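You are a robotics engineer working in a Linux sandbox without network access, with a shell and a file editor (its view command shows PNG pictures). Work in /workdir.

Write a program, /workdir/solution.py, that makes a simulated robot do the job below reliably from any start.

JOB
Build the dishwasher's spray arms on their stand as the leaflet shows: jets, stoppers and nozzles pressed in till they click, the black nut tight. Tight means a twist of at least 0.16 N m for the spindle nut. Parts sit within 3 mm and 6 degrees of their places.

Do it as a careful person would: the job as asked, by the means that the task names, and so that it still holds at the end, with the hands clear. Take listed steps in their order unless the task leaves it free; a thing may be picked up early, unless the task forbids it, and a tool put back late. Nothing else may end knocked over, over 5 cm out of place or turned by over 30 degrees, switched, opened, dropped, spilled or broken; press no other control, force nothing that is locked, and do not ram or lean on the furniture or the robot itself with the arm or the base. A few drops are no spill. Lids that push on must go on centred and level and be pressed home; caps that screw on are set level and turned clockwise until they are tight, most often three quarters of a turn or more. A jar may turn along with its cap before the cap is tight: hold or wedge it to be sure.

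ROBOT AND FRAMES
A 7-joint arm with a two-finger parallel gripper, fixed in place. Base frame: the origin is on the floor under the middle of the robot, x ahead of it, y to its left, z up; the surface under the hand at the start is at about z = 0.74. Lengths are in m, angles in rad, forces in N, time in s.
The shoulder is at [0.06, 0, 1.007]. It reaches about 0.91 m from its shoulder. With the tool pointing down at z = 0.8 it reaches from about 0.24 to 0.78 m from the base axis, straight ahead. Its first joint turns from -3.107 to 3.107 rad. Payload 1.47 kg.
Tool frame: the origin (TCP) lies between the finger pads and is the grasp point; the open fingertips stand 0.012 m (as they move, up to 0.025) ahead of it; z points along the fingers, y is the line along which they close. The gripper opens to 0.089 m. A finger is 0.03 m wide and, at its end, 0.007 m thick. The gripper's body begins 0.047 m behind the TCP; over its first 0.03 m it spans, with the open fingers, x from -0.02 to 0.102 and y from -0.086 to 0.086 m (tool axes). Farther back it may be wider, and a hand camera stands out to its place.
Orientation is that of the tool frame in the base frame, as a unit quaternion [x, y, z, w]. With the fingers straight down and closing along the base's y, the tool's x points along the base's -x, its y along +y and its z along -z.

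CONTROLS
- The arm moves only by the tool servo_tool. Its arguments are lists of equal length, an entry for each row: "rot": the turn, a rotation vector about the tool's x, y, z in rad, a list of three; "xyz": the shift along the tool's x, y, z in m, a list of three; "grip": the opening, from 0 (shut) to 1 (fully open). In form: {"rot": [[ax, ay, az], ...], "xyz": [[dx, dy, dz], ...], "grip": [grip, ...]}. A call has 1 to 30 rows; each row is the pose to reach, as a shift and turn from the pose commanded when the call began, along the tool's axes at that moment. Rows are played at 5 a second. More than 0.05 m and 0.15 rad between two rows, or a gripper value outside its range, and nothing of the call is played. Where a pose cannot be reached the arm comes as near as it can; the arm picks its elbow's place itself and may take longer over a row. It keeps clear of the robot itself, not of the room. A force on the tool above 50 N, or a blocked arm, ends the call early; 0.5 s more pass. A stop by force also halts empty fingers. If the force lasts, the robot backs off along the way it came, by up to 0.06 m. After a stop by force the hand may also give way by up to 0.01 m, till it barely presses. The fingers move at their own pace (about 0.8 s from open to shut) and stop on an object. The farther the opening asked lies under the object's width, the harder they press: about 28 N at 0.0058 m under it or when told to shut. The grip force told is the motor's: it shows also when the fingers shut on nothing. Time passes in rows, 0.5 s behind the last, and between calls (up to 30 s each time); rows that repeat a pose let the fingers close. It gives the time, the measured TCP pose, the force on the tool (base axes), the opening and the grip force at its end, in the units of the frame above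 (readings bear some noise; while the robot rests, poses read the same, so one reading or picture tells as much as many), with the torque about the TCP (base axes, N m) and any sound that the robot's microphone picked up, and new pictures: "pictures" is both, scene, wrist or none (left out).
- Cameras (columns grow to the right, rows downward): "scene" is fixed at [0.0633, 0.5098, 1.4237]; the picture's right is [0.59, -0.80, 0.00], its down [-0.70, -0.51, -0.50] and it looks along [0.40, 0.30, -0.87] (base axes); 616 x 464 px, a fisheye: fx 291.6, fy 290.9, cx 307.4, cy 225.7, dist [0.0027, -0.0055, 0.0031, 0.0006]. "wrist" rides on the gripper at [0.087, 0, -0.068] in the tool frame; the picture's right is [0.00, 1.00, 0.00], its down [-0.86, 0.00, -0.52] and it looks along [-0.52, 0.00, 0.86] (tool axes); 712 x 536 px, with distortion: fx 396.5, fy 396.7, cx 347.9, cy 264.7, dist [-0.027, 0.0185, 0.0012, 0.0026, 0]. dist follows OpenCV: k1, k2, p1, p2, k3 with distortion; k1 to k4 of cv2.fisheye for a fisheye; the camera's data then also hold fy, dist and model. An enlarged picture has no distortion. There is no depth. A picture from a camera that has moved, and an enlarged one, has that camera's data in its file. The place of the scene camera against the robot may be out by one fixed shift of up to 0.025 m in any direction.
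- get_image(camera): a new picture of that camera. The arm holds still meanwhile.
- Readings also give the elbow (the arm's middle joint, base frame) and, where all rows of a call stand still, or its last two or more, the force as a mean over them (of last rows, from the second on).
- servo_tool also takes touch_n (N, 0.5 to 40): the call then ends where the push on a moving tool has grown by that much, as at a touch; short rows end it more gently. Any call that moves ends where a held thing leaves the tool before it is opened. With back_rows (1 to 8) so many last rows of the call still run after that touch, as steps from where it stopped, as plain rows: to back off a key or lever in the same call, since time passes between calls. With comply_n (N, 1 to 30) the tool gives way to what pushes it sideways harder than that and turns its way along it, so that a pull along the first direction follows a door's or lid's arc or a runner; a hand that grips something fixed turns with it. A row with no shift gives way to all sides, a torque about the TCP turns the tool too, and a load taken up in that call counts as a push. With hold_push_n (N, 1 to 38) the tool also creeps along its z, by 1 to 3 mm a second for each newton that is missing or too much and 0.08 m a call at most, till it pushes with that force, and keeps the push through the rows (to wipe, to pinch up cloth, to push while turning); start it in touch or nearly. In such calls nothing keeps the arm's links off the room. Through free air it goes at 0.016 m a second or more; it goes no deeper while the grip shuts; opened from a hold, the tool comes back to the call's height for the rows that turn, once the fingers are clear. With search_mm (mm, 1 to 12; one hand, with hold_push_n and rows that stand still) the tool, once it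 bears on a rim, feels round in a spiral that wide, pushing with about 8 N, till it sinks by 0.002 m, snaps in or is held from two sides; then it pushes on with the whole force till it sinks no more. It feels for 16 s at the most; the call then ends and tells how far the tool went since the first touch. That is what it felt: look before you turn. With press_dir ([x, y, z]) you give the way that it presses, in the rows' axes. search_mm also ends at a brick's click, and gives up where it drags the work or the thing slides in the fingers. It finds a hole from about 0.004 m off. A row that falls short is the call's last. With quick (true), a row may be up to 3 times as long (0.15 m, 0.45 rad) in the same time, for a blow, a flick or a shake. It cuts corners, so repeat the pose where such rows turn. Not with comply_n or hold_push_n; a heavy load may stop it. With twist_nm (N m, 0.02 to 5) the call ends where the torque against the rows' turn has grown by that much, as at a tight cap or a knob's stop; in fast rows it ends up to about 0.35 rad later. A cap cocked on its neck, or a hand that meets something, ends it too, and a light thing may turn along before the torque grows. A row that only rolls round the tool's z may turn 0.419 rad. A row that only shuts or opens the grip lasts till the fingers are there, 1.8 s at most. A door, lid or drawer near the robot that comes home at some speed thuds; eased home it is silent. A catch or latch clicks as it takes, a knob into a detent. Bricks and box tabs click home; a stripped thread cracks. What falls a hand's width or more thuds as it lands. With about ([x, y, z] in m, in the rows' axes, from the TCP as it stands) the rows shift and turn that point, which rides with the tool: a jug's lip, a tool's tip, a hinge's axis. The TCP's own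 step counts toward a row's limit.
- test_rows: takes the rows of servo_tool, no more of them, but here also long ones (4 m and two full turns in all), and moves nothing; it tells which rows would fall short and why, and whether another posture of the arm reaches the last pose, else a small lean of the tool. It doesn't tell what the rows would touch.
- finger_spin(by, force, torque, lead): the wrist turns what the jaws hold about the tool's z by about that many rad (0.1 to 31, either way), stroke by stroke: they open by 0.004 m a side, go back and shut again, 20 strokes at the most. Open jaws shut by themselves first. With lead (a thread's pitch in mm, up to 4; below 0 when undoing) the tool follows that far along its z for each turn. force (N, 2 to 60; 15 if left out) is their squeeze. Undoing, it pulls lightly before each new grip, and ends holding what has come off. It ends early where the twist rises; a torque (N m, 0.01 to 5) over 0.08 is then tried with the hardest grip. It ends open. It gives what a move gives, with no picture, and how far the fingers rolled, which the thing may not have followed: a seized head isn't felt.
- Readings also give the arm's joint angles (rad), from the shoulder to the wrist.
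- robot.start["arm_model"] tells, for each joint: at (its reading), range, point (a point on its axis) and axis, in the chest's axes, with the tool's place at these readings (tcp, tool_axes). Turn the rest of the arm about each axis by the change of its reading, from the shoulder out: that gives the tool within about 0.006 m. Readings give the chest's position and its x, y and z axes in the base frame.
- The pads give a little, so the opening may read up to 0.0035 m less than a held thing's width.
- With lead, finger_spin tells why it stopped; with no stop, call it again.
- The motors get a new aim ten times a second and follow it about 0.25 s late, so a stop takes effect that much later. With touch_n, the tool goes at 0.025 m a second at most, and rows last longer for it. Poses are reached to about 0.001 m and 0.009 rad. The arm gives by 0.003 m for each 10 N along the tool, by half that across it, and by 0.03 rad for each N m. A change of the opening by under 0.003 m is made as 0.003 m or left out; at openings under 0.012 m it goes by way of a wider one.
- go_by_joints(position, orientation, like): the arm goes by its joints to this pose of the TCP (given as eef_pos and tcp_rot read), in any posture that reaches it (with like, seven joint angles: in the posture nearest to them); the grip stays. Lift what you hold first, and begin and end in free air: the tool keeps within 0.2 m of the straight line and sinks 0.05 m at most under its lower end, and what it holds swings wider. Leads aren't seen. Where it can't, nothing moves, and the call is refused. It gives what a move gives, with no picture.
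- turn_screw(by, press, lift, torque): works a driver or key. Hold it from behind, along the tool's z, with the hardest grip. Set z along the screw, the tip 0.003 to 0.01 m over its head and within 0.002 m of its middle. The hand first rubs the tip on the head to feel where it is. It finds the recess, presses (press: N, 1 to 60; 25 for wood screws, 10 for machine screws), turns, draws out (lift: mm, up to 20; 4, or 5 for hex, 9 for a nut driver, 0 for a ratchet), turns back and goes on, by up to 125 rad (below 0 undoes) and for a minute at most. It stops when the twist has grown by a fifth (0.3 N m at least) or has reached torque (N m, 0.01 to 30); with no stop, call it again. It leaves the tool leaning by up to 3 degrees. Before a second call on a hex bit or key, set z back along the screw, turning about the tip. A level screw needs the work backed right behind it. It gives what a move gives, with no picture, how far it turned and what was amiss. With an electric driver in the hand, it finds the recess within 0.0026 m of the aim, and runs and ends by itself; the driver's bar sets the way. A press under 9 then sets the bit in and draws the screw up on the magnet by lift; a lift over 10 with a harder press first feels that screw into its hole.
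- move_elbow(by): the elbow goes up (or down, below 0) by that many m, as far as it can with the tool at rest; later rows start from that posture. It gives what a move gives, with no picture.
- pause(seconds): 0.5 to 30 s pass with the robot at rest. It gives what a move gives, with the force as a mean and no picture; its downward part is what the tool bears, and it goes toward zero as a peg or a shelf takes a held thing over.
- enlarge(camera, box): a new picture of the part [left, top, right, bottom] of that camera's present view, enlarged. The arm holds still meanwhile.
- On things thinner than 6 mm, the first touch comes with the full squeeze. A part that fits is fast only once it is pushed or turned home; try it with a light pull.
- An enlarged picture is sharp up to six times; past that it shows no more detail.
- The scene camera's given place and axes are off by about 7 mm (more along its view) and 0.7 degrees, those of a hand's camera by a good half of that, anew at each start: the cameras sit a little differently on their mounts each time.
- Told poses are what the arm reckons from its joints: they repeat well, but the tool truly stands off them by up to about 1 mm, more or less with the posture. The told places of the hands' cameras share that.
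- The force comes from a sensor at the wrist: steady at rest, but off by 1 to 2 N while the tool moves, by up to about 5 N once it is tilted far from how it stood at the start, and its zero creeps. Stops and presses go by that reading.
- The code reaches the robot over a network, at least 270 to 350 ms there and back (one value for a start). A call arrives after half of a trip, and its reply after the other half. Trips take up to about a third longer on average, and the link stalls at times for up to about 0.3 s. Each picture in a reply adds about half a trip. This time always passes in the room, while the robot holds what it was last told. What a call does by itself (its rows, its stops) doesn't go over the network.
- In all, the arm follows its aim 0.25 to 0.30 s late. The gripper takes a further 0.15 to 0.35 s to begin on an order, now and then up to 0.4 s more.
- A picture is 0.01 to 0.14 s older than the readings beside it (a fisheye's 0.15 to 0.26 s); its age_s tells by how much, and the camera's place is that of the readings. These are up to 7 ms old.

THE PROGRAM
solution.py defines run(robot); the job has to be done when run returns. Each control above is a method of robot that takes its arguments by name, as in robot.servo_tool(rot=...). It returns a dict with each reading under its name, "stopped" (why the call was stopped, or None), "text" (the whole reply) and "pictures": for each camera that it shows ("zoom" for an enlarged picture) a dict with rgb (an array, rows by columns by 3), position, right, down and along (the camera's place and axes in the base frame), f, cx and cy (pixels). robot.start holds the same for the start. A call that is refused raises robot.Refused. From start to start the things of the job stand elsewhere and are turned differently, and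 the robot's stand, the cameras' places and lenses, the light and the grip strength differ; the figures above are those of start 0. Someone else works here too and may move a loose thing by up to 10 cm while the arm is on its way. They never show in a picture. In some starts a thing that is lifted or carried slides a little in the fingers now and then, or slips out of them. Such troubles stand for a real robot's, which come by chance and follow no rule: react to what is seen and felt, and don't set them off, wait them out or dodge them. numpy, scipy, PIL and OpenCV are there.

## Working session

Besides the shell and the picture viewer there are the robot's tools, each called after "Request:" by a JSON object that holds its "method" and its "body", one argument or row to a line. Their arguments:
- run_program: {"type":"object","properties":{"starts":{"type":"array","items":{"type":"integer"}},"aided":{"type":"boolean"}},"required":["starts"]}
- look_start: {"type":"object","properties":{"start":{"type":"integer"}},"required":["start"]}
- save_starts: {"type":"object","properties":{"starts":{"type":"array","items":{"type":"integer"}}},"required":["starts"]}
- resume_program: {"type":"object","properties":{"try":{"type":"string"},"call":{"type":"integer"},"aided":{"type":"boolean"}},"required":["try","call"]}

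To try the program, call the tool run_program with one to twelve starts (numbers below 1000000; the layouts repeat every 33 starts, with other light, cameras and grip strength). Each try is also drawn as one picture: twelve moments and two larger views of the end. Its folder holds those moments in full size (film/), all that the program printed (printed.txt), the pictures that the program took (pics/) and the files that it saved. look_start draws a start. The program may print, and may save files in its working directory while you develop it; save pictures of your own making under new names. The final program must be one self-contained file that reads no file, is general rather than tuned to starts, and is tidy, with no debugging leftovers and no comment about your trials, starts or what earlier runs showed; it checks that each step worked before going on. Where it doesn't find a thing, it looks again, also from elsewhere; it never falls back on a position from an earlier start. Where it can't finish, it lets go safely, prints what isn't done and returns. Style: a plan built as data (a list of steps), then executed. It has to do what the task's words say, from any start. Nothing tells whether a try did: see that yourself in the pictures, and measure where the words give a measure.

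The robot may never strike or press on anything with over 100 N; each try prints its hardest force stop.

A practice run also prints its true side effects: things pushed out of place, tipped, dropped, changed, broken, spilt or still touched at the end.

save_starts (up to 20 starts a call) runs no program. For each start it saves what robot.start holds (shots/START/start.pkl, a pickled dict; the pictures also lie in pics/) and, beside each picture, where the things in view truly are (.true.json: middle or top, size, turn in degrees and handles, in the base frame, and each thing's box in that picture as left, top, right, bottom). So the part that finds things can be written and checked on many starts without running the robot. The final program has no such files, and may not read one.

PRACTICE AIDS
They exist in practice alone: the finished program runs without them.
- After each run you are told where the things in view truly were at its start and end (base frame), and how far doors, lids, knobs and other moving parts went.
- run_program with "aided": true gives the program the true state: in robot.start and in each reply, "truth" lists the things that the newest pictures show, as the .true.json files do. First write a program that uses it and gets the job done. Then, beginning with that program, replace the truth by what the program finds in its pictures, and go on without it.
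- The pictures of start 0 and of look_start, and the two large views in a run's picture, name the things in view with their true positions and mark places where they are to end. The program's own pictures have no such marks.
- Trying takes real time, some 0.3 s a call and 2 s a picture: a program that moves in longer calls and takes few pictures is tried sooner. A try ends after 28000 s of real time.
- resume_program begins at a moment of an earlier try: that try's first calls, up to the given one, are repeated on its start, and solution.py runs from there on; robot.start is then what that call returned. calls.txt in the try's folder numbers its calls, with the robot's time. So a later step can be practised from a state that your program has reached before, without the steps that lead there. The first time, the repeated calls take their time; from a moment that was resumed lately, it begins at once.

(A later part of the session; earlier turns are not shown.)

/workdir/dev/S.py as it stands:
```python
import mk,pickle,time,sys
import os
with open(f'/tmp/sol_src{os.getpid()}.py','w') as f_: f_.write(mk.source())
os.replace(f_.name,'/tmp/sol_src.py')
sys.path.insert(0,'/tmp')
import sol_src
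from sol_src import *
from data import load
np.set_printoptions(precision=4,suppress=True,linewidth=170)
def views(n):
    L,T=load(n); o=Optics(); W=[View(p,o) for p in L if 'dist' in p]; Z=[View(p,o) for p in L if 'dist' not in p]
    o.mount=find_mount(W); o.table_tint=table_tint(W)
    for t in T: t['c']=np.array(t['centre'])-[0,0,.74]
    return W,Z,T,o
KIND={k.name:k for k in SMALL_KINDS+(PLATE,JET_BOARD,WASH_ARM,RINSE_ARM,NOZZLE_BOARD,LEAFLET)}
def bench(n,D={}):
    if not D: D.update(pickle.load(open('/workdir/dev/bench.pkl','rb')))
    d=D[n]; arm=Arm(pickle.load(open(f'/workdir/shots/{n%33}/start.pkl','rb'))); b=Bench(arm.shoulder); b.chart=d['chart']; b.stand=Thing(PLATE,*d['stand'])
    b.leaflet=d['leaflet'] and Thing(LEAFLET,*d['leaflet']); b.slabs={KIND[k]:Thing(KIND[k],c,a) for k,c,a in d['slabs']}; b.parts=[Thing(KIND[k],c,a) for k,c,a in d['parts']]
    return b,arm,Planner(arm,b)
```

```bash
cd /workdir/src; cat c_find.py d_bench.py
```

```text
# ---------------------------------------------------------------------------------------------
# Finding things on the table
# ---------------------------------------------------------------------------------------------


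class Chart:
    """Several views laid together on the table: +1 where a thing is, -1 on the bare table."""

    def __init__(self, views, centre, half, hidden=(), cell=0.003):
        self.patch = Patch(at_height(centre, 0.01), half, cell)
        self.signs = self.patch.blank().astype(np.float32)
        self.bare = self.signs > 0
        nearest = np.full(self.signs.shape, np.inf)
        for view in views:
            overlay = Overlay(view, self.patch.centre, half, cell)
            solid, shown = not_table(overlay.tints), overlay.shown(hidden)
            slant = np.linalg.norm(self.patch.points - view.place, axis=2) / view.place[2]
            better = shown & (slant < nearest)
            self.signs[better], nearest[better] = 2 * solid[better] - 1, slant[better]
            self.bare |= shown & (solid < 0.3)
        self.table = self.patch.blank()
        side = int(0.025 / cell)
        wide = cv2.erode(self.bare.astype(np.uint8), np.ones((side, side), np.uint8), borderValue=0)
        if wide.any():
            cv2.fillConvexPoly(self.table, cv2.convexHull(cv2.findNonZero(wide)), 1)
            self.table = cv2.dilate(self.table, np.ones((side, side), np.uint8))
        self.signs *= self.table

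    @staticmethod
    def stencil(kind):
        """Points on a slab and round it, with weights that score 1 for a perfect match."""
        band, (x, y) = 0.012, (kind.length / 2, kind.width / 2)
        points = grid(span(-x - band, x + band, 0.002), span(-y - band, y + band, 0.001))
        inside = (np.abs(points) < [x, y]).all(1) | (np.hypot(*points.T) < kind.hub)
        around = ~inside & ((points[:, 1] < y) | (kind is not LEAFLET))
        return points, 0.5 * inside / inside.sum() - 0.5 * around / around.sum()

    def score(self, kind, x, y, angle):
        points, weights = self.stencil(kind)
        return weights @ self.patch.read(self.signs, points @ turn(angle * UP)[:2, :2].T + [x, y])

    def locate(self, kind):
        """The best place for a slab on the chart, and its score."""
        points, weights = self.stencil(kind)
        cell, best = self.patch.cell, (-1.0,)
        half = int(np.hypot(*points.T).max() / cell) + 1
        padded = cv2.copyMakeBorder(self.signs, half, half, half, half, cv2.BORDER_CONSTANT)
        for angle in np.arange(0, 2 * np.pi if kind is LEAFLET else np.pi, 0.07):
            cells = np.round(points @ turn(angle * UP)[:2, :2].T / cell).astype(int) + half
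            template = np.zeros((2 * half + 1, 2 * half + 1), np.float32)
            np.add.at(template, (cells[:, 1], cells[:, 0]), weights)
            _, score, _, (i, j) = cv2.minMaxLoc(cv2.matchTemplate(padded, template, cv2.TM_CCORR))
            if score > best[0]:
                best = (score, *self.patch.points[j, i, :2], angle)
        return self.refine(Thing(kind, at_height(best[1:3], kind.height / 2), level(best[3])))

    def refine(self, thing):
        x, score = climb(lambda x: self.score(thing.kind, *x),
                         [*thing.centre[:2], bearing(thing.axis)], [0.003, 0.003, 0.03])
        return Thing(thing.kind, at_height(x, thing.centre[2]), level(x[2])), score

    def erase(self, shape):
        self.patch.fill(self.signs, shape, 0)

    def shows_gone(self, slab):
        """Whether much bare table shows where the slab should be."""
        points, weights = self.stencil(slab.kind)
        inside = points[weights > 0] @ np.array([slab.axis, slab.across]) + slab.centre
        return np.mean(self.patch.read(self.signs, inside) < -0.5) > 0.2


def climb(score, start, steps):
    """The local maximum of a score."""
    start, steps = np.array(start), np.array(steps)
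    simplex = np.vstack([np.zeros(len(start)), np.eye(len(start))])
    best = minimize(lambda x: -score(start + x * steps), simplex[0], method="Nelder-Mead",
                    options={"initial_simplex": simplex, "xatol": 0.03, "fatol": 1.0})
    return start + best.x * steps, -best.fun


def disc(radius):
    size = 2 * int(round(radius)) + 1
    return cv2.getStructuringElement(cv2.MORPH_ELLIPSE, (size, size))


def corners(slab, margin=0.0, extra_height=0.0):
    x, y, z = np.array([slab.kind.length, slab.kind.width, slab.kind.height]) / 2
    local = grid([-x - margin, x + margin], [-y - margin, y + margin], [-z, z + extra_height])
    return slab.centre + local @ np.array([slab.axis, slab.across, UP])


def covers(slab, point, margin=0.0):
    offset = point - slab.centre
    return (abs(offset @ slab.axis) < slab.kind.length / 2 + margin
            and abs(offset @ slab.across) < slab.kind.width / 2 + margin)


def shells(kind, centre, axis):
    """The convex pieces of a turned part, each as points on its rims."""
    spokes, foot = circle(axis, 16), centre - axis * kind.length / 2
    if kind.stem:
        pieces = [[(0.0, 0.65 * kind.stem), (0.002, kind.stem), (kind.stem_length, kind.stem)],
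                  [(kind.stem_length, 0.96 * kind.radius), (kind.length - 0.004, 0.96 * kind.radius),
                   (kind.length, kind.face)]]
    else:
        chamfer = kind.radius - kind.face
        pieces = [[(0.0, kind.radius), (kind.length - chamfer, kind.radius), (kind.length, kind.face)]]
    return [np.concatenate([foot + h * axis + r * spokes for h, r in piece]) for piece in pieces]


def resting(kind, place, axis, support):
    """A part at rest on its support; a peg with its head up has its stem in a hole."""
    height = kind.length / 2 - kind.stem_length * (axis[2] > 0) if abs(axis[2]) > 0.7 else 0.96 * kind.radius
    return Thing(kind, at_height(place, support + height), axis)


def fit_part(view, kind, near, support, hidden):
    """The pose of a small part about `near`, from its outline.  Returns it with a score up to 1."""
    cell = max(0.0003, 0.8 * view.pixel_size(near))
    patch = Overlay(view, at_height(near, support + 0.008), kind.length + kind.radius + 0.014, cell)
    signs = (2 * likeness(patch.tints, kind.colour) - 1) * patch.shown(hidden)
    band = disc((0.0012 if kind.colour in HUES else 0.006) / cell)

    def weights(part):
        body, top = patch.blank(), part.centre + part.axis * kind.length / 2
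        for shell in shells(kind, part.centre, part.axis):
            patch.fill(body, view.cast(shell, patch.centre[2]), 1)
        around = cv2.dilate(body, band) - body
        if kind is NUT:         # its sides mirror the table
            body = patch.fill(patch.blank(), view.cast(top + 0.0155 * circle(UP), patch.centre[2]), 1)
        elif kind.bore and not part.lying:
            patch.fill(body, view.cast(top + kind.bore * circle(UP), patch.centre[2]), 0)
        return (body - np.float32(0.7) * around) / np.float32(body.sum() + 0.7 * around.sum() + 1)

    axes = [UP]
    if kind.stem or kind is SPACER:
        axes += [level(a) for a in np.arange(0, 2 * np.pi, np.pi / 12)] + [-UP] * bool(kind.stem)
    trials, reach = [], int(0.008 / cell)
    for axis in axes:
        template = weights(resting(kind, near, axis, support))[reach:-reach, reach:-reach]
        _, score, _, at = cv2.minMaxLoc(cv2.matchTemplate(signs, template, cv2.TM_CCORR))
        trials.append((score, near[:2] + (np.array(at) - reach) * cell, axis))
    trials.sort(key=lambda trial: -trial[0])
    best = (None, -1.0)
    for _, place, axis in trials[:3]:
        def part(x):
            return resting(kind, x, turn(x[2] * UP) @ axis, support)

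        x, score = climb(lambda x: np.sum(weights(part(x)) * signs), [*place, 0.0], [0.001, 0.001, 0.12])
        if score > best[1]:
            best = (part(x), score)
    best[0].seen_from = np.linalg.norm(view.place - near)
    return best


def spot_parts(overlay, kind, hidden, table, identify):
    """The small parts of a kind in a wide view; `identify` turns a rough place into a part or None."""
    radius = kind.radius / overlay.cell

    def share(image, kernel):
        return cv2.filter2D(image, -1, np.float32(kernel) / kernel.sum())

    mask = likeness(overlay.tints, kind.colour) * overlay.shown(hidden)
    allowed = table & cv2.erode(np.uint8(overlay.shown()), disc(1.5 * radius))
    if kind.colour not in HUES:
        allowed &= share(mask, disc(2 * radius)) < 0.38
    for _ in range(12):
        _, most, _, (i, j) = cv2.minMaxLoc(share(mask, disc(0.9 * radius)) * allowed)
        if most < 0.45:
            return
        cv2.circle(allowed, (i, j), int(radius), 0, -1)
        part = identify(overlay.points[j, i])
        if part is not None:
            for shell in shells(kind, part.centre, part.axis):
                overlay.fill(mask, overlay.view.cast(shell, overlay.centre[2]), 0)
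            yield part


def measure_stand(view, stand):
    """The stand's direction from the long edges of its plate."""
    local = grid(span(-0.185, 0.185, 0.005), [-PLATE.width / 2, PLATE.width / 2], [PLATE.height / 2])

    def outline(x):
        axis = turn(x[1] * UP) @ stand.axis
        points = stand.centre + x[0] * stand.across + local @ np.array([axis, np.cross(UP, axis), UP])
        return points, np.tile(axis, (len(points), 1))

    x, _ = fit_outline([view], outline, [0.004, 0.03], (6, 3), 0.3)
    return Thing(PLATE, stand.centre + x[0] * stand.across, turn(x[1] * UP) @ stand.axis)


def find_rim(view, near, radius, reach, cell=0.0002):
    """A level circle at the height of `near` and within reach of it, or None."""
    steps = span(-reach, reach, 1.5 * cell)
    score, centre, _ = best_rim(view, near + grid(steps, steps, [0.0]), [UP], radius, cell)
    if score < 0.35:
        return None
    return fit_rim([view], centre, UP, radius, 0.002 * np.eye(3)[:2])[0]


def measure_rinse_arm(view, arm, reach):
    """The direction of the rinse arm on the spindle, within reach of the one known, or None."""
    along = np.r_[span(-0.135, -0.03, 0.004), span(0.03, 0.135, 0.004)]
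    local = grid(along, [-RINSE_ARM.width / 2, RINSE_ARM.width / 2], [RINSE_ARM.height / 2])

    def outline(angle, shift=0.0):
        axes = turn(angle * UP)
        return arm.centre + (local + [0, shift, 0]) @ axes.T, np.tile(axes[:, 0], (len(local), 1))

    edges, best = Edges(view, arm.centre, 0.0007), (0.4, None, None)
    shifts = span(-0.002, 0.002, 0.001)
    for angle in bearing(arm.axis) + span(-reach, reach, 0.008):
        scores = edges.scores(np.array([outline(angle, s)[0] for s in shifts]), outline(angle)[1])
        if scores.max() > best[0]:
            best = (scores.max(), angle, shifts[np.argmax(scores)])
    if best[1] is None:
        return None
    x, _ = fit_outline([view], lambda x: outline(best[1] + x[0], best[2] + x[1]), [0.01, 0.002], (3,))
    return level(best[1] + x[0])


def measure_held(view, centre, axis, radius):
    """A rim of the held part, looked for about its expected centre and axis, all in the tool's frame.

    Between the pads a part can only slide and turn in their plane.
    """
    tcp, axes = view.tool
    x, y, z = axes.T
    centre, axis = tcp + axes @ centre, axes @ axis
    best = (-1.0,)
    for reach, tilt, bar in ((0.0025, 0.09, 0.6), (0.009, 0.45, 0.4)):
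        steps = span(-reach, reach, 0.0004)
        centres = centre + grid(steps, [-0.0003, 0.0003], steps) @ axes.T
        best = best_rim(view, centres, [turn(a * y) @ axis for a in span(-tilt, tilt, 0.09)], radius)
        if best[0] > bar:
            break
    else:
        return None
    sides = [0.1 * y, 0.03 * np.cross(y, best[2])]
    middle, normal, share = fit_rim([view], best[1], best[2], radius, [0.002 * x, 0.001 * y, 0.002 * z], sides)
    return (axes.T @ (middle - tcp), axes.T @ normal) if share > 0.4 else None


# ---------------------------------------------------------------------------------------------
# What is known of the bench
# ---------------------------------------------------------------------------------------------

LEAFLET_SLOPE = 2.2
STACK = ((RING, BOSS_TOP), (WASH_ARM, WASH_SEAT), (SPACER, SPACER_SEAT), (RINSE_ARM, RINSE_SEAT),
         (RING, RING_SEAT), (NUT, NUT_SEAT))
STACKED_BEFORE = {JET: 2, STOPPER: 2, SPACER: 2, RING: 4, NUT: 5, NOZZLE: 6}


def block(centre, top, radius=0.0, axis=(1.0, 0.0), half_length=0.0, half_width=0.0):
    """An upright obstacle: a rectangle grown by `radius`, from the table up to `top`."""
    return (centre[0], centre[1], axis[0], axis[1], half_length, half_width, radius, top)


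def blocks_of(thing):
    kind = thing.kind
    if isinstance(kind, Slab):
        top = thing.centre[2] + kind.height / 2
        return [block(thing.centre, top, 0.0, thing.axis, kind.length / 2, kind.width / 2),
                block(thing.centre, top, kind.hub)]
    if not thing.lying:
        return [block(thing.centre, thing.centre[2] + kind.length / 2, kind.radius)]
    head = thing.centre + thing.axis * kind.stem_length / 2
    return [block(head, head[2] + kind.radius, 0.0, thing.axis,
                  (kind.length - kind.stem_length) / 2, kind.radius),
            block(thing.centre, head[2] + kind.stem, 0.0, thing.axis, kind.length / 2, kind.stem)]


def block_shape(row, margin=0.002):
    """The corners of a block."""
    x, y, c, s, half_length, half_width, radius, top = row
    rim = grid([-half_length, half_length], [-half_width, half_width], [0.0, top])
    rim = rim @ np.array([[c, s, 0], [-s, c, 0], UP]) + [x, y, 0]
    return (rim[:, None] + (radius + margin) * circle(UP, 8)).reshape(-1, 3)


class Obstacles:
    """Blocks on the table, and the table itself."""

    def __init__(self, blocks):
        self.rows = np.array(blocks, float).reshape(-1, 8)
        self.extent = np.hypot(self.rows[:, 4], self.rows[:, 5]) + self.rows[:, 6]

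    def distances(self, points, chosen=slice(None)):
        x, y, c, s, half_length, half_width, radius, _ = self.rows[chosen].T
        dx, dy = points[:, :1] - x, points[:, 1:2] - y
        return np.hypot(np.maximum(np.abs(dx * c + dy * s) - half_length, 0),
                        np.maximum(np.abs(dy * c - dx * s) - half_width, 0)) - radius

    def depth(self, points, margin):
        """How far the points would have to rise to be clear of all that is within the margin."""
        lowest, middle = points[:, 2].min(), points.mean(0)
        reach = np.hypot(*(points - middle)[:, :2].T).max() + margin
        near = np.hypot(*(self.rows[:, :2] - middle[:2]).T) < reach + self.extent
        near &= self.rows[:, 7] > lowest - margin - 0.03
        if not near.any():
            return -lowest
        tops = np.where(self.distances(points, near) < margin, self.rows[near, 7], 0.0)
        return np.max(tops.max(1) - points[:, 2])

    def clears(self, points, margin):
        return self.depth(points, margin) < -margin


class Bench:
    """The stand with what is built on it, and the things that lie about."""

    def __init__(self, shoulder):
        self.shoulder = shoulder
        self.chart = self.stand = self.leaflet = self.rinse_axis = None
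        self.slabs, self.parts, self.clutter = {}, [], []
        self.stacked = 0            # how many entries of STACK are on the spindle
        self.filled = set()         # (arm, distance along it) of the holes that have their pegs

    def loose(self, kind):
        return [thing for thing in [*self.slabs.values(), *self.parts] if thing.kind is kind]

    def add(self, thing):
        if isinstance(thing.kind, Slab):
            self.slabs[thing.kind] = thing
        else:
            self.parts.append(thing)

    def remove(self, thing):
        self.slabs.pop(thing.kind, None)
        self.parts = [part for part in self.parts if part is not thing]

    def arm_on_stand(self, kind):
        if kind is WASH_ARM:
            return Thing(kind, at_height(self.stand.centre, WASH_SEAT + kind.height / 2), self.stand.axis)
        axis = self.stand.across if self.rinse_axis is None else self.rinse_axis
        return Thing(kind, at_height(self.stand.centre, RINSE_SEAT + kind.height / 2), axis)

    def hole(self, kind, distance):
        arm = self.arm_on_stand(kind)
        return arm.centre + distance * arm.axis + kind.height / 2 * UP

    def spindle_blocks(self):
        return [block(self.stand.centre, BOSS_TOP, 0.025), block(self.stand.centre, SPINDLE_TOP, 0.006)]

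    def stand_blocks(self):
        stand = self.stand
        return blocks_of(stand) + self.spindle_blocks() + [
            block(stand.centre + side * 0.15 * stand.axis, 0.052, 0.0, stand.axis, 0.009, 0.026)
            for side in (-1, 1)]

    def built_blocks(self, stacked=None):
        """What is built, or what will be once `stacked` parts are on the spindle, with their pegs."""
        blocks = []
        for kind, seat in STACK[:self.stacked if stacked is None else stacked]:
            if isinstance(kind, Round):
                blocks.append(block(self.stand.centre, seat + kind.length, kind.radius))
                continue
            blocks += blocks_of(self.arm_on_stand(kind))
            peg = JET if kind is WASH_ARM else NOZZLE
            for distance in (side * d for d in kind.holes for side in (-1, 1)):
                if stacked is not None or (kind, distance) in self.filled:
                    hole = self.hole(kind, distance)
                    blocks.append(block(hole, hole[2] + peg.length - peg.stem_length, peg.radius))
        return blocks

    def leaflet_blocks(self):
        if self.leaflet is None:
            return []
        back = self.leaflet.across
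        foot = self.leaflet.centre - back * LEAFLET.width / 2
        return [block(foot + back * (depth + 0.22) / 2, min(LEAFLET.height, (depth + 0.012) * LEAFLET_SLOPE),
                      0.0, self.leaflet.axis, LEAFLET.length / 2 + 0.005, (0.22 - depth) / 2)
                for depth in span(0.0, 0.12, 0.012)]

    def obstacles(self, without=(), stacked=None):
        blocks = self.leaflet_blocks() + self.clutter
        if self.stand is not None:
            blocks += self.stand_blocks() + self.built_blocks(stacked)
        for thing in [*self.slabs.values(), *self.parts]:
            if thing not in without:
                blocks += blocks_of(thing)
        return Obstacles(blocks)

    def support(self, place):
        """The height of what a small part would lie on there."""
        return max([0.0] + [s.kind.height for s in [self.stand, *self.slabs.values()] if covers(s, place)])

    def on_table(self, place, margin=0.0):
        ring = place + margin * circle(UP, 8)
        return bool(np.all(self.chart.patch.read(self.chart.table.astype(np.float32), ring) > 0.5))

    def shapes(self, blocks):
        return [block_shape(row) for row in blocks]

    def leaflet_shape(self):
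        if self.leaflet is None:
            return []
        side, depth = grid(span(-0.22, 0.22, 0.04), span(0.0, 0.2, 0.02)).T
        height = np.minimum(depth * LEAFLET_SLOPE, LEAFLET.height)
        foot = at_height(self.leaflet.centre - self.leaflet.across * LEAFLET.width / 2, 0.0)
        local = np.r_[np.c_[side, depth, height], np.c_[side, depth, 0 * height]]
        return [foot + local @ np.array([self.leaflet.axis, self.leaflet.across, UP])]

    def lookalikes(self, kind):
        """Shapes of the things that have the colour of this kind of part."""
        blocks = self.built_blocks()
        if kind.stem or kind is SPACER:
            own = {RING.radius, NUT.radius, WASH_ARM.hub, RINSE_ARM.hub, 0.0}
            shapes = [block_shape(row, 0.006) for row in blocks if row[6] not in own]
            floors = [BOSS_TOP + 0.02 if row[7] < RINSE_SEAT + 0.01 else RINSE_SEAT
                      for row in blocks if row[6] not in own]
            return self.leaflet_shape() + [np.maximum(s, [-9, -9, z]) for s, z in zip(shapes, floors)]
        blocks += self.stand_blocks() if kind is NUT else self.spindle_blocks()
        for slab in self.slabs.values():
            if kind is RING or slab.kind.hub:
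                blocks += blocks_of(slab)
        return self.leaflet_shape() + self.shapes(blocks)

    def read_survey(self, views):
        """Finds all that is on the table anew."""
        built = self.shapes(self.built_blocks()) if self.stacked else []
        self.chart = chart = Chart(views, self.stand.centre, 0.8, built)
        chart.erase(corners(self.stand, 0.002))
        self.slabs, self.parts, self.leaflet, self.clutter = {}, [], None, []
        for kind in (JET_BOARD, WASH_ARM, RINSE_ARM, NOZZLE_BOARD, LEAFLET):
            if kind not in dict(STACK[:self.stacked]):
                slab, score = chart.locate(kind)
                if score > (0.45 if kind is LEAFLET else 0.6):
                    self.slabs[kind] = slab
                    chart.erase(corners(slab, 0.002))
        self.leaflet = self.slabs.pop(LEAFLET, None)
        for view in views:
            self.note_parts(view, 0.45)
        self.clutter = self.unknown_blocks()

    def unknown_blocks(self):
        """Whatever else stands on the table counts as tall."""
        chart = self.chart
        rest = ((chart.signs > 0) & ~chart.bare).astype(np.uint8)
        for row in self.obstacles().rows:
            chart.patch.fill(rest, block_shape(row, 0.015), 0)
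        rest = cv2.morphologyEx(rest, cv2.MORPH_OPEN, disc(6))
        blocks = []
        for outline in cv2.findContours(rest, cv2.RETR_EXTERNAL, cv2.CHAIN_APPROX_SIMPLE)[0]:
            (i, j), size, angle = cv2.minAreaRect(outline)
            centre = chart.patch.centre[:2] + (np.array([i, j]) - chart.patch.half) * chart.patch.cell
            blocks.append(block(centre, 0.2, 0.01, level(np.radians(angle)),
                                *np.multiply(size, chart.patch.cell / 2)))
        return blocks

    def note_parts(self, view, half):
        """Brings the list of small parts up to date with a wide view."""
        overlay = Overlay(view, at_height(view.place, 0.01), half, 0.0015)
        table = self.chart.patch.read(self.chart.table, overlay.points.reshape(-1, 3))
        table = table.reshape(overlay.points.shape[:2])
        seen = []
        for kind in SMALL_KINDS:
            hidden = self.lookalikes(kind)

            def identify(near):
                for known in self.parts:
                    if (known.kind is kind and known not in seen and apart(known.centre, near) < 0.011
                            and known.seen_from < 0.9 * np.linalg.norm(view.place - near)):
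                        return known
                part, score = fit_part(view, kind, near, self.support(near), hidden)
                alone = not any(apart(part.centre, p.centre) < 0.011 for p in seen)
                return part if score > 0.62 and alone and self.on_table(part.centre) else None

            for part in spot_parts(overlay, kind, hidden, table, identify):
                seen.append(part)
        self.parts = seen + [p for p in self.parts if apart(p.centre, view.place) > 0.06
                             and not any(apart(p.centre, s.centre) < 0.014 for s in seen)]

    def slab_moved(self, view):
        chart = Chart([view], view.place, 0.3)
        return any(chart.shows_gone(slab) for slab in self.slabs.values())
```

```bash
cd /workdir/src; cat e_arm.py f_grips.py
```

```text
# ---------------------------------------------------------------------------------------------
# The arm: its shape, its postures and its ways
# ---------------------------------------------------------------------------------------------


def box_points(x, y, z, step):
    points = grid(span(*x, step), span(*y, step), span(*z, step))
    low, high = points.min(0), points.max(0)
    return points[((points == low) | (points == high))[:, [0, 2]].any(1)]


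def mirrored(points):
    return np.r_[points, points * [1, -1, 1]]


@lru_cache(maxsize=None)
def finger_points(opening):
    """Points on the fingers, in the tool's frame."""
    tip, y, half = fingertip(opening), opening / 2, PAD_HALF_WIDTH + 0.001
    arc = span(0, np.pi / 2, 0.4)
    edge = np.r_[grid(span(0, half - PAD_CORNER, 0.003), [tip]),
                 np.c_[half - PAD_CORNER * (1 - np.sin(arc)), tip - PAD_CORNER * (1 - np.cos(arc))],
                 grid([half], span(tip - 0.045, tip - PAD_CORNER, 0.005))]
    edge = np.r_[edge, edge * [-1, 1]]
    plates = [np.insert(edge, 1, y + depth, axis=1) for depth in (0.0, 0.0037, 0.0073)]
    rib = box_points((-0.009, 0.009), (y + 0.011, y + 0.0145), (tip - 0.045, tip - 0.012), 0.006)
    joint = box_points((-0.018, 0.018), (y, y + 0.018), (tip - 0.06, tip - 0.042), 0.009)
    return mirrored(np.concatenate(plates + [rib, joint]))


@lru_cache(maxsize=None)
def body_points(opening):
    """Points on the rest of the hand and on its camera, in the tool's frame."""
    tip, y = fingertip(opening), opening / 2
    links = np.r_[box_points((-0.012, 0.012), (y, y + 0.03), (tip - 0.075, tip - 0.056), 0.012),
                  box_points((-0.008, 0.008), (0.05, 0.058 + 0.32 * opening), (-0.1, tip - 0.068), 0.012)]
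    return np.r_[mirrored(links),
                 box_points((-0.021, 0.027), (-0.053, 0.053), (-0.077, -0.046), 0.012),
                 box_points((-0.027, 0.027), (-0.053, 0.053), (-0.15, -0.077), 0.012),
                 box_points((-0.057, -0.033), (-0.03, 0.03), (-0.135, -0.087), 0.012),
                 box_points((0.075, 0.112), (-0.016, 0.016), (-0.1, -0.058), 0.016),
                 box_points((-0.05, 0.05), (-0.04, 0.04), (-0.25, -0.15), 0.025)]


def hand_points(opening):
    opening = round(opening, 3)
    return np.r_[finger_points(opening)[::5], body_points(opening)]


class Arm:
    """The arm's kinematics, from the model that the robot tells."""

    def __init__(self, start):
        model, chest = start["arm_model"], np.array(start["chest axes"]).T
        origin = np.array(start["chest position"]) - TABLE_HEIGHT * UP
        self.zero, self.limits = np.array(model["at"]), np.array(model["range"])
        self.points = np.array(model["point"]) @ chest.T + origin
        self.axes = np.array([unit(chest @ axis) for axis in model["axis"]])
        self.cross = np.array([np.cross(np.eye(3), axis) for axis in self.axes])
        self.cross2 = self.cross @ self.cross
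        self.tcp = chest @ model["tcp"] + origin
        self.tool = Rotation.from_matrix(chest @ np.array(model["tool_axes"]).T).as_matrix()
        self.shoulder = self.points[0]
        scene = start["pictures"].get("scene")
        self.scene_camera = np.array(scene["position"] if scene else 9 * UP) - TABLE_HEIGHT * UP

    def pose(self, q):
        """The TCP, the tool's axes, and each joint's place and axis."""
        change = (q - self.zero)[:, None, None]
        turns = np.eye(3) + np.sin(change) * self.cross + (1 - np.cos(change)) * self.cross2
        axes, shift = np.eye(3), np.zeros(3)
        joints, spins = np.empty((7, 3)), np.empty((7, 3))
        for i in range(7):
            joints[i], spins[i] = axes @ self.points[i] + shift, axes @ self.axes[i]
            axes = axes @ turns[i]
            shift = joints[i] - axes @ self.points[i]
        return axes @ self.tcp + shift, axes @ self.tool, joints, spins

    def solve(self, place, axes, seed, margin=0.1):
        """Joint angles for a pose, reached from the seed with the elbow kept as it is, or None."""
        q = np.array(seed, float)
        for count in range(50):
            tcp, tool, joints, spins = self.pose(q)
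            error = np.append(place - tcp, 0.3 * cv2.Rodrigues(axes @ tool.T)[0])
            (a, b, c), (x, y, z) = spins.T, (tcp - joints).T
            jacobian = np.array([b * z - c * y, c * x - a * z, a * y - b * x, 0.3 * a, 0.3 * b, 0.3 * c])
            inverse = jacobian.T @ np.linalg.inv(jacobian @ jacobian.T + 1e-4 * np.eye(6))
            pull = (seed[2] - q[2]) * np.eye(7)[2] * (count < 35)
            step = pull + inverse @ (error - jacobian @ pull)
            size = np.abs(step).max()
            q = np.clip(q + step * min(1.0, 0.4 / max(size, 1e-9)),
                        self.limits[:, 0] + margin, self.limits[:, 1] - margin)
            if size < 2e-3:
                break
        return q if np.linalg.norm(error) < 1e-3 else None

    def postures(self, place, axes):
        """The postures in which the arm reaches a pose with some reach to spare."""
        wrist = place - 0.247 * axes[:, 2] - self.shoulder
        if np.linalg.norm(wrist) > 0.72:
            return
        azimuth = bearing(wrist)
        roll = wrap(azimuth - bearing(np.cross(UP, axes[:, 1])))
        if axes[2, 2] < -0.55:
            seeds = [(azimuth, 0, 0, 1.7, 0, 1.2, roll), (azimuth, 0, 0, 2.5, 0, 0.2, roll),
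                     (azimuth, -0.4, 0, 2.7, 0, -0.3, roll)]
        else:
            side = np.sign(roll)
            seeds = [(azimuth - 0.8 * side * swivel, 0.5, side * swivel, 2.3, -side * 1.7, 1.2, side * 2.6)
                     for swivel in (0.0, 0.6)]
        found = []
        for seed in seeds:
            q = self.solve(place, axes, seed)
            if q is None or any(np.abs(q - other).max() < 0.3 for other in found):
                continue
            found.append(q)
            if self.follows(q, place + 0.012 * level(azimuth), axes) is not None:
                yield q

    def follows(self, q, place, axes):
        """The posture at a pose nearby, if the arm gets there without much ado."""
        near = self.solve(place, axes, q, 0.05)
        return near if near is not None and np.abs(near - q).max() < 0.5 else None

    def links_clear(self, q, obstacles):
        tcp, tool, joints, _ = self.pose(q)
        flange = tcp - 0.247 * tool[:, 2]
        line = np.r_[np.linspace(joints[3], joints[5], 8), np.linspace(joints[5], flange, 3)]
        hand = np.linspace(flange, tcp, 4)
        return (obstacles.clears(line, 0.07) and self.off_own_body(hand, joints)
                and np.linalg.norm(np.r_[line, hand] - self.scene_camera, axis=1).min() > 0.14)

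    def off_own_body(self, points, joints):
        body = np.r_[np.linspace(self.shoulder - 0.3 * UP, self.shoulder, 5),
                     np.linspace(self.shoulder, joints[3], 5)]
        return np.linalg.norm(points[:, None] - body, axis=2).min() > 0.14

    def clear(self, q, points, obstacles, margin):
        tcp, tool = self.pose(q)[:2]
        return obstacles.clears(tcp + points @ tool.T, margin) and self.links_clear(q, obstacles)

    def ways(self, start, goal, points, obstacles):
        """Lists of postures that lead to the goal, clear of the obstacles."""
        margin = next((m for m in (0.03, 0.02, 0.012, 0.006) if
                       all(self.clear(q, points, obstacles, m + 0.002) for q in (start, goal))), 0.003)

        def free(a, b):
            count = 2 + int(np.abs(b - a).max() / 0.03)
            shares = np.random.default_rng(0).permutation(np.linspace(0, 1, count)[1:-1])
            return all(self.clear(a + share * (b - a), points, obstacles, margin) for share in shares)

        def raised(q, lift):
            tcp, tool = self.pose(q)[:2]
            return self.solve(tcp + lift * UP, tool, q, 0.03)

        def routes():
            yield []
            for lift in (0.05, 0.1, 0.18):
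                ends = [raised(start, lift), raised(goal, lift)]
                middle = raised((start + goal) / 2, lift)
                yield from ([middle], ends[:1], ends[1:], ends, [ends[0], middle, ends[1]])
            chance = np.random.default_rng(1)
            for _ in range(150):
                middle = (start + goal) / 2 + chance.normal(0, [0.3, 0.3, 0.1, 0.4, 0.5, 0.5, 0.5])
                middle = np.clip(middle, self.limits[:, 0] + 0.1, self.limits[:, 1] - 0.1)
                yield [middle] if chance.random() < 0.5 else [raised(start, 0.08), middle, raised(goal, 0.08)]

        for route in routes():
            way = [start, *route, goal]
            if all(q is not None for q in route) and all(free(a, b) for a, b in zip(way, way[1:])):
                yield [q for a, b in zip(way, way[1:]) for q in self.legs(a, b)]

    def legs(self, a, b):
        """A move by the joints, cut into legs on which the tool keeps near a straight line."""
        track = np.array([self.pose(a + share * (b - a))[0] for share in np.linspace(0, 1, 7)])
        bulge = np.linalg.norm(track - np.linspace(track[0], track[-1], 7), axis=1).max()
        sag = min(track[0, 2], track[-1, 2]) - track[:, 2].min()
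        if bulge < 0.1 and sag < 0.025 and np.abs(b - a).max() < 1.7:
            return [b]
        return self.legs(a, (a + b) / 2) + self.legs((a + b) / 2, b)


# ---------------------------------------------------------------------------------------------
# Choosing grips and poses
# ---------------------------------------------------------------------------------------------

HOVER = 0.06
SHOULDER_GAP = 0.003            # how much of a peg's head stays below the pads
ARM_GRIP_OFFSET = {WASH_ARM: 0.04, RINSE_ARM: 0.035}
TIP_OVER = 0.57                 # a part is tipped over by going from this lean to the opposite one


@dataclass
class Reach:
    """A pose of the tool, and the posture from which it is approached."""
    place: np.ndarray
    axes: np.ndarray
    posture: np.ndarray


@dataclass
class Hold:
    """A way to take a part: `point` on it is to lie `shift` along the pads from their middle."""
    heading: float
    width: float
    point: np.ndarray
    shift: float = 0.0
    lean: float = 0.0
    roll: float = 0.0
    ready: bool = False         # whether the part can be fitted straight from this hold
    easy: bool = True


@dataclass
class Grip(Reach):
    hold: Hold
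    opening: float


@dataclass
class Landing(Reach):
    outcome: Thing              # how the part will lie


def bite(point, opening):
    """How deep a point in the tool's frame lies within the pads' outline."""
    x = abs(point[0]) - (PAD_HALF_WIDTH - PAD_CORNER)
    z = point[2] - (fingertip(opening) - PAD_CORNER)
    return PAD_CORNER - np.hypot(max(x, 0), max(z, 0)) - min(max(x, z), 0)


def is_toppled(part):
    """Pegs are gripped lying and the other parts standing."""
    return isinstance(part.kind, Round) and part.lying != bool(part.kind.stem)


def surface(thing):
    """Points on a thing, for keeping it clear while it is carried."""
    kind = thing.kind
    if isinstance(kind, Round):
        return np.concatenate(shells(kind, thing.centre, thing.axis))[::2]
    local = grid(span(-kind.length / 2, kind.length / 2, 0.015), [-kind.width / 2, kind.width / 2],
                 [-kind.height / 2])
    return thing.centre + local @ np.array([thing.axis, thing.across, UP])


class Planner:
    """Finds poses that the arm can reach without touching anything."""

    def __init__(self, arm, bench):
        self.arm, self.bench = arm, bench

    def outward(self, place):
        return bearing(place - self.arm.shoulder)

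    def headings(self, place, step=0.35):
        """All headings, those that leave the wrist least twisted first."""
        twists = sorted(np.arange(-8 * 0.35, 8.1 * 0.35, step), key=abs)
        return [self.outward(place) + twist for twist in twists]

    def reaches(self, place, axes, opening, obstacles, approach=HOVER * UP):
        """The ways to bring the hand to a pose from `place + approach`."""
        if obstacles.clears(place + body_points(round(opening, 3)) @ axes.T, 0.004):
            for q in self.arm.postures(place, axes):
                before = self.arm.follows(q, place + approach, axes)
                if before is not None and self.arm.links_clear(q, obstacles):
                    yield Reach(place, axes, before)

    def viewpoints(self, target, height, twists=(0.0, 0.5, -0.5)):
        """Poses from which the camera looks down on a place, from as nearly above as can be."""
        obstacles, heading = self.bench.obstacles(), self.outward(target)
        distance = apart(target, self.arm.shoulder)
        for back, up, twist in product((0.0, 0.05, 0.1, 0.16, 0.24), (0.0, 0.05), twists):
            camera = at_height(target, height + up) + (max(distance - back, 0.34) - distance) * level(heading)
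            lean = CAMERA_DOWN + 0.7 * np.arctan2(back, height)
            axes = tool_axes(heading + twist, lean)
            place = camera - axes @ CAMERA_PLACE
            if obstacles.clears(place + hand_points(FULL_OPENING) @ axes.T, 0.025):
                yield from self.reaches(place, axes, FULL_OPENING, obstacles, 0 * UP)

    def holds(self, part):
        """The ways to take a part, the best first."""
        kind, direction = part.kind, bearing(part.axis)
        if isinstance(kind, Slab):
            for roll, extra, side in product((0.0, 0.08, -0.08, 0.16, -0.16), (0.0, 0.008, 0.016), (0, np.pi)):
                yield Hold(direction + side, kind.width, part.centre, -ARM_GRIP_OFFSET[kind] - extra,
                           roll=roll, ready=True)
            return
        if part.lying:
            plain = [Hold(direction + side, 2 * kind.radius, part.centre + 0.002 * part.axis) for side in (0, np.pi)]
        else:
            plain = [Hold(heading, 2 * kind.radius, part.centre + 0.2 * kind.length * UP)
                     for heading in self.headings(part.centre)]
        awkward = plain
        if part.lying and kind.stem:
            edge = part.centre + (kind.stem_length + SHOULDER_GAP - kind.length / 2) * part.axis
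            for roll in (0.0, 0.08, -0.08):
                yield Hold(direction, 2 * kind.radius, edge, -PAD_HALF_WIDTH, -kind.grip_lean, roll, True)
            awkward = [replace(h, point=part.centre + d * part.axis) for d in (0.007, -0.007) for h in plain]
            plain += [Hold(direction + side, kind.length, part.centre) for side in (np.pi / 2, -np.pi / 2)]
            awkward += plain
        elif is_toppled(part):
            for lean, shift, hold in product((-TIP_OVER, TIP_OVER), (0.0, 0.003, -0.003), plain):
                yield replace(hold, lean=lean, shift=shift)
        else:
            yield from (replace(hold, ready=True) for hold in plain)
        leans = (0.3, -0.3, 0.55, -0.55, 0.8, 0.95)
        poses = [(0.0, 0.0), (0.0, 0.009), (0.0, -0.009)] + [(lean, -0.01 * np.sign(lean)) for lean in leans]
        corners_only = list(product((0.0, *leans), (0.012, -0.012)))
        tiers = [(plain, poses, (0.0, 0.3, -0.3), (0.0,)),
                 (awkward, poses + corners_only, (0.0, 0.3, -0.3, 0.6, -0.6), (0.0, 0.16, -0.16))]
        for easy, (holds, poses, skews, rolls) in zip((True, False), tiers):
            for skew, roll, (lean, shift), hold in product(skews if part.lying else (0.0,), rolls, poses, holds):
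                yield Hold(hold.heading + skew, hold.width + 0.012 * abs(skew), hold.point, shift, lean, roll,
                           easy=easy)

    def grips(self, part, stacked=None, ready=False, easy=False):
        """The grips on a part, the best first, now or once `stacked` parts are on the spindle."""
        obstacles = self.bench.obstacles([part], stacked)
        for hold in self.holds(part):
            if hold.ready < ready or hold.easy < easy:
                return
            axes = tool_axes(hold.heading, hold.lean, hold.roll)
            for play, margin in ((0.005, 0.002), (0.0025, 0.001), (0.002, 0.0003)):
                opening = round(hold.width + 2 * play, 3)
                place = hold.point - axes @ [hold.shift, 0.0, fingertip(opening) - PAD_CORNER]
                lift = obstacles.depth(place + finger_points(opening) @ axes.T, margin)
                place = place + (lift + (0.003 if part.kind is NUT else 0.001)) * UP
                local = axes.T @ (hold.point - place)
                place = place + local[1] * axes[:, 1] * [1, 1, 0]
                if hold.ready:
                    firm = fingertip(opening) - local[2] > (0.0027 if part.lying or part.kind is RING else 0.006)
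                else:
                    firm = bite(local, opening) > 0.0018
                if firm:
                    reach = next(self.reaches(place, axes, opening, obstacles), None)
                    if reach is not None:
                        yield Grip(**vars(reach), hold=hold, opening=opening)
                    break

    def has_grip(self, part, stacked=None, ready=False, easy=False):
        return next(self.grips(part, stacked, ready, easy), None) is not None

    def free_spots(self, near, without=()):
        """Places on the table that are easy to reach and stay clear of the work, the nearest first."""
        bench = self.bench
        spots = at_height(self.arm.shoulder, 0.0) + grid(span(-0.66, 0.66, 0.02), span(-0.66, 0.66, 0.02), [0.0])
        radius = np.hypot(*(spots - self.arm.shoulder)[:, :2].T)
        spots = spots[(radius > 0.32) & (radius < 0.66) & (bench.chart.patch.read(bench.chart.table, spots) > 0)]
        room = bench.obstacles(without, len(STACK)).distances(spots).min(1)
        cost = np.hypot(*(spots - near)[:, :2].T) - 8 * np.minimum(room, 0.06)
        return (spots[i] for i in np.argsort(cost) if room[i] > 0.028 and bench.on_table(spots[i], 0.05))

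    def landings(self, part, grip):
        """Poses in which to put a held part down so that it can be gripped for fitting."""
        kind, obstacles = part.kind, self.bench.obstacles()
        tipped = abs(grip.hold.lean) == TIP_OVER
        lean = -grip.hold.lean if tipped else grip.hold.lean
        held = (surface(part) - grip.place) @ grip.axes
        centre, axis = grip.axes.T @ (part.centre - grip.place), grip.axes.T @ part.axis
        for spot in islice(self.free_spots(part.centre), 60):
            for heading in self.headings(spot, 0.7):
                axes = tool_axes(heading, lean, grip.hold.roll)
                fingers = finger_points(grip.opening) @ axes.T
                place = at_height(spot - axes @ centre, -min((held @ axes.T)[:, 2].min(), fingers[:, 2].min() - 0.0008))
                pointing = axes @ axis
                pointing = level(bearing(pointing)) if abs(pointing[2]) < 0.7 else UP
                outcomes = [resting(kind, spot, side * pointing, 0.0) for side in ((1, -1) if tipped else (1,))]
                if not obstacles.clears(place + fingers + 0.004 * UP, 0.003):
                    continue
                reach = next(self.reaches(place, axes, grip.opening, obstacles), None)
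                if reach is not None and all(self.has_grip(p, len(STACK), not is_toppled(p)) for p in outcomes):
                    yield Landing(**vars(reach), outcome=outcomes[0])

    def lowest_over_spindle(self, kind):
        """How low the TCP may go with a part on the spindle, which passes between the fingers."""
        return 0.0 if isinstance(kind, Slab) else SPINDLE_TOP - 0.038

    def spindle_poses(self, kind, foot, seat):
        """Poses that hold a part on its seat; `foot` is the foot of its bore in the tool's frame."""
        bench = self.bench
        headings = self.headings(bench.stand.centre)
        if isinstance(kind, Slab):
            along = bearing(bench.stand.axis if kind is WASH_ARM else bench.stand.across)
            headings = sorted((along, along + np.pi), key=lambda heading: abs(wrap(heading - headings[0])))
        for heading in headings:
            axes = tool_axes(heading)
            place = at_height(bench.stand.centre, seat) - axes @ foot
            hover = place + (SPINDLE_TOP + 0.025 - seat) * UP
            place[2] = max(place[2], self.lowest_over_spindle(kind))
            yield from self.reaches(place, axes, 0.05, bench.obstacles(), hover - place)

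    def peg_poses(self, arm_kind, distance, tip, lean, peg):
        """Poses that hold a peg upright and home in a hole; `tip` is its tip in the tool's frame."""
        bench, found = self.bench, []
        hole, obstacles = bench.hole(arm_kind, distance), bench.obstacles()
        opening = round(2 * peg.radius + 0.006, 3)
        square = bearing(bench.arm_on_stand(arm_kind).across)
        for side, skew in product((0, np.pi), span(-1.1, 1.1, 0.1)):
            heading = square + side + skew
            axes = tool_axes(heading, lean)
            place = hole - peg.stem_length * UP - axes @ tip
            give = (0.012 if arm_kind is RINSE_ARM else 0.002) * UP
            if (obstacles.depth(place + finger_points(opening) @ axes.T, 0.002) > 0.003
                    or not obstacles.clears(place - give + body_points(opening) @ axes.T, 0.003)):
                continue
            for reach in self.reaches(place, axes, opening, obstacles, peg_approach(axes)):
                spare = np.min(np.abs(self.arm.limits - reach.posture[:, None]))
                found.append((abs(skew) + 0.5 * abs(reach.posture[2]) - 5 * min(spare, 0.25), reach))
        return [reach for _, reach in sorted(found, key=lambda entry: entry[0])]


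def peg_approach(axes):
    """From here the hole shows beyond the fingertips."""
    return 0.04 * UP - 0.085 * level(bearing(axes[:, 2]))
```

```bash
cd /workdir/src; cat g_hand.py; cat ../dev/log.py ../dev/mk.py ../dev/sub.py ../dev/rv.py
```

```text
# ---------------------------------------------------------------------------------------------
# Moving and looking
# ---------------------------------------------------------------------------------------------

GIVE = 0.0003                   # how far the arm gives for each newton


@dataclass
class Held:
    """A part in the fingers.  Its middle, axis and surface are in the tool's frame."""
    part: Thing                 # as it lay
    grip: Grip
    centre: np.ndarray
    axis: np.ndarray
    points: np.ndarray

    @property
    def half(self):
        """From the middle to the top."""
        return self.axis * thickness(self.part.kind) / 2

    @property
    def upright_lean(self):
        """The lean of the tool at which the part stands upright."""
        return np.arctan2(self.axis[0], -self.axis[2])


class Hand:
    """The robot's controls, in terms of places and of the tool's axes."""

    def __init__(self, robot, arm):
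        self.robot, self.arm, self.optics = robot, arm, Optics()
        self.lens = robot.start["pictures"]["wrist"]
        self.asked, self.held, self.lost = FULL_OPENING, None, False
        self.read(robot.start)
        self.aim, self.aim_axes = self.place, self.axes
        self.rest_force = self.force

    @property
    def origin(self):
        return self.optics.table_height * UP

    @property
    def push(self):
        """The force on the tool, less the one that it had in free air."""
        return self.force - self.rest_force

    def read(self, reply):
        self.place = np.array(reply["eef_pos"]) - self.origin
        self.axes = Rotation.from_quat(reply["tcp_rot"]).as_matrix()
        self.joints, self.opening = np.array(reply["joint angles"]), reply["opening"]
        self.force, self.torque = np.array(reply["wrist_force"]), np.array(reply["torque"])
        self.heard, self.stopped = str(reply.get("heard", "")), reply.get("stopped")

    def take_note(self, reply, may_stop=False):
        """Reads a move's reply.  Returns whether the move ended early, as it may."""
        self.read(reply)
        if self.stopped:
            self.aim, self.aim_axes = self.place - GIVE * self.push * UP, self.axes
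        if self.held is not None and self.opening < 0.004:
            self.held, self.lost = None, True
            raise Mishap("the part slipped out of the fingers")
        if self.stopped and (not may_stop or "limit" in self.stopped):
            raise Mishap(self.stopped)
        return bool(self.stopped)

    def move(self, place=None, axes=None, opening=None, step=0.03, rest=0, **feeling):
        """A straight move.  Returns whether what `feeling` asks for ended it early."""
        place = self.aim if place is None else place
        axes = self.aim_axes if axes is None else axes
        self.asked = self.asked if opening is None else min(opening, FULL_OPENING)
        shift, spin = self.aim_axes.T @ (place - self.aim), rotvec(self.aim_axes.T @ axes)
        count = np.ceil(max(np.linalg.norm(shift) / step, np.linalg.norm(spin) / 0.14, 1))
        shares = np.r_[np.linspace(0, 1, int(min(count, 30 - rest)) + 1)[1:], np.ones(rest)][:, None]
        reply = self.robot.servo_tool(rot=(shares * spin).tolist(), xyz=(shares * shift).tolist(),
                                      grip=[self.asked / FULL_OPENING] * len(shares), **feeling)
        self.aim, self.aim_axes = np.array(place), axes
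        stopped = self.take_note(reply, bool(feeling))
        if "hold_push_n" in feeling:
            self.aim = self.place - GIVE * self.push * UP
        return stopped

    def shift(self, by, **options):
        return self.move(self.aim + by, **options)

    def open_to(self, opening):
        self.held = None
        if abs(opening - self.asked) > 0.001:
            self.move(opening=opening)

    def tare(self):
        self.move(rest=2)
        self.rest_force = self.force

    def spin(self, **options):
        """Turns what is in the jaws stroke by stroke.  Returns whether the twist ended it."""
        self.held = None
        self.take_note(self.robot.finger_spin(**options), True)
        self.aim, self.aim_axes, self.asked = self.place, self.axes, self.opening
        return bool(self.stopped)

    def go(self, posture, obstacles):
        """Goes to a posture by the joints, round the obstacles.  Returns whether there was a way."""
        points = hand_points(self.opening)
        if self.held is not None:
            points = np.r_[points, self.held.points]
        for skipped in range(4):
            way = next(islice(self.arm.ways(self.joints, posture, points, obstacles), skipped, None), None)
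            if way is None:
                break
            if all(self.go_by_joints(q) for q in way):
                return True
        return False

    def go_by_joints(self, posture):
        place, axes = self.arm.pose(posture)[:2]
        try:
            reply = self.robot.go_by_joints(position=(place + self.origin).tolist(), like=posture.tolist(),
                                            orientation=Rotation.from_matrix(axes).as_quat().tolist())
        except self.robot.Refused:
            return False
        self.aim, self.aim_axes = place, axes
        self.take_note(reply)
        self.rest_force = self.force
        return True

    def picture(self):
        return View(self.robot.get_image(camera="wrist")["pictures"]["wrist"], self.optics, self.opening)

    def zoom(self, point, half):
        """An enlarged picture that reaches about `half` round a point."""
        ray = CAMERA_AXES.T @ (self.axes.T @ (point - self.place) - CAMERA_PLACE)
        size = np.array(self.lens["rgb"].shape[1::-1])
        reach = np.minimum(self.lens["f"] * half / ray[2] * size / size[1], size / 2)
        middle = self.lens["f"] * ray[:2] / ray[2] + [self.lens["cx"], self.lens["cy"]]
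        middle = np.clip(middle, reach, size - reach)
        box = [int(edge) for edge in (*(middle - reach), *(middle + reach))]
        return View(self.robot.enlarge(camera="wrist", box=box)["pictures"]["zoom"], self.optics, self.opening)
import pickle, time, traceback
np.set_printoptions(precision=4, suppress=True, linewidth=200)
_F=open('log.txt','w'); _N=[0]; _V=[]; _T0=time.time()
def L(*a): print(_N[0],*a,file=_F,flush=True)
def mm(v): return np.round(1000*np.asarray(v),1)
class _R:
    def __init__(s,r): s._r=r; s.start=r.start; s.Refused=r.Refused
    def __getattr__(s,n):
        f=getattr(s._r,n)
        def g(**k):
            _N[0]+=1
            try: r=f(**k)
            except s.Refused as e: L('REFUSED',n,str(e)[:200]); raise
            if r.get('heard') or r.get('stopped'): L('  ',n,r.get('heard'),(r.get('stopped') or '')[:70])
            return r
        return g
def _wrap(o,n,post):
    f=o[n] if isinstance(o,dict) else getattr(o,n)
    def g(*a,**k):
        r=f(*a,**k); post(r,*a,**k); return r
    if isinstance(o,dict): o[n]=g
    else: setattr(o,n,g)
def _pic(r,h,*a):
    r.n=_N[0]; p=dict(r.picture); p['rgb']=cv2.imencode('.jpg',p['rgb'][...,::-1],[1,96])[1]; _V.append((_N[0],p,r.opening))
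_wrap(Hand,'picture',_pic); _wrap(Hand,'zoom',_pic)
def _mv(r,h,*a,**k):
    if k.get('rest') or k.get('touch_n') or 'opening' in k: L('    mv',mm(h.place),'d',mm(h.place-h.aim),'F',h.push.round(1),'T',h.torque,'o',mm(h.opening))
_wrap(Hand,'move',_mv)
G=globals()
_wrap(G,'find_rim',lambda r,v,near,rad,*a:L('  rim',mm(rad),mm(near),None if r is None else mm(r-near)))
_wrap(G,'measure_held',lambda r,v,c,ax,rad:L('  held',mm(rad),mm(c),None if r is None else (mm(r[0]-c),(r[1]-ax).round(3))))
_wrap(Fetcher,'hover_over',lambda g,s,p:L(' grip',p.kind.name,mm(p.centre),p.axis.round(2),'ready',g.hold.ready,'lean',g.hold.lean,'roll',g.hold.roll,'shift',g.hold.shift,'op',g.opening))
_wrap(Fetcher,'put_down',lambda p,s:L(' put',p.kind.name,mm(p.centre)))
_wrap(Fetcher,'measure_stand',lambda p,s:L(' stand',mm(s.bench.stand.centre),np.degrees(bearing(s.bench.stand.axis)),'mount',s.hand.optics.mount))
_wrap(Bench,'read_survey',lambda r,b,v:L(' survey',[k.name for k in b.slabs],b.leaflet is not None,len(b.clutter),{k.name:len(b.loose(k)) for k in SMALL_KINDS}))
_refit=Fetcher.refit
def _rf(s,p):
    c,a=p.centre,p.axis; fp=G['fit_part']; sc=[]
    def w(*x): r=fp(*x); sc.append(round(float(r[1]),2)); return r
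    G['fit_part']=w
    try: _refit(s,p)
    finally: G['fit_part']=fp; L('  refit',p.kind.name,mm(c),mm(p.centre-c),round(wrap(bearing(p.axis)-bearing(a)),2),sc)
Fetcher.refit=_rf
_attempt=attempt
def attempt(b,step,*a,**k):
    G['_B']=b; L('STEP',step.name,'%.0fs'%(time.time()-_T0)); return _attempt(b,step,*a,**k)
_mi=Mishap.__init__
def _m(s,*a): _mi(s,*a); L('MISHAP',*a)
Mishap.__init__=_m
_run=run
def run(robot):
    try: _run(_R(robot))
    except Exception: traceback.print_exc(); traceback.print_exc(file=_F)
    L('END %.0fs'%(time.time()-_T0)); o=_B.hand.optics
    pickle.dump((_V,o.mount,o.table_tint),open('views.pkl','wb'))
import glob,sys
def source(upto='z'): return ''.join(open(f).read() for f in sorted(glob.glob('/workdir/src/[a-z]_*.py')) if f.split('/')[-1][0]<=upto)
if __name__=='__main__':
    s=source()
    for f in sys.argv[1:]: s+='\n\n'+open(f).read()
    open('/workdir/solution.py','w').write(s); compile(s,'solution.py','exec'); print(len(s.splitlines()),'lines')
def sub(f,*pairs):
    s=open('/workdir/src/'+f).read()
    for a,b in zip(pairs[::2],pairs[1::2]):
        assert s.count(a)==1,(f,a,s.count(a))
        s=s.replace(a,b)
    open('/workdir/src/'+f,'w').write(s)
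from S import *
import glob
def run_views(tag):
    d=glob.glob(f'/workdir/runs/{tag}*')[0]
    V,mount,tint_=pickle.load(open(d+'/views.pkl','rb')); o=Optics(mount,tint_); out={}
    for n,p,op in V:
        p['rgb']=np.ascontiguousarray(cv2.imdecode(p['rgb'],1)[...,::-1]); out[n]=View(p,o,op)
    return out
def sheet(ims,f='/tmp/m.png',w=440,cols=3):
    ims=[cv2.resize(np.ascontiguousarray(i[...,::-1]),(w,w*3//4),interpolation=cv2.INTER_AREA) for i in ims]
    while len(ims)%cols: ims.append(0*ims[0])
    cv2.imwrite(f,np.vstack([np.hstack(ims[i:i+cols]) for i in range(0,len(ims),cols)]))
if __name__=='__main__':
    V=run_views(sys.argv[1]); ns=[min(V,key=lambda k:abs(k-int(a))) for a in sys.argv[2:]]; print(ns)
    sheet([V[n].rgb for n in ns],w=440 if len(ns)>2 else 660,cols=min(3,len(ns)))
```

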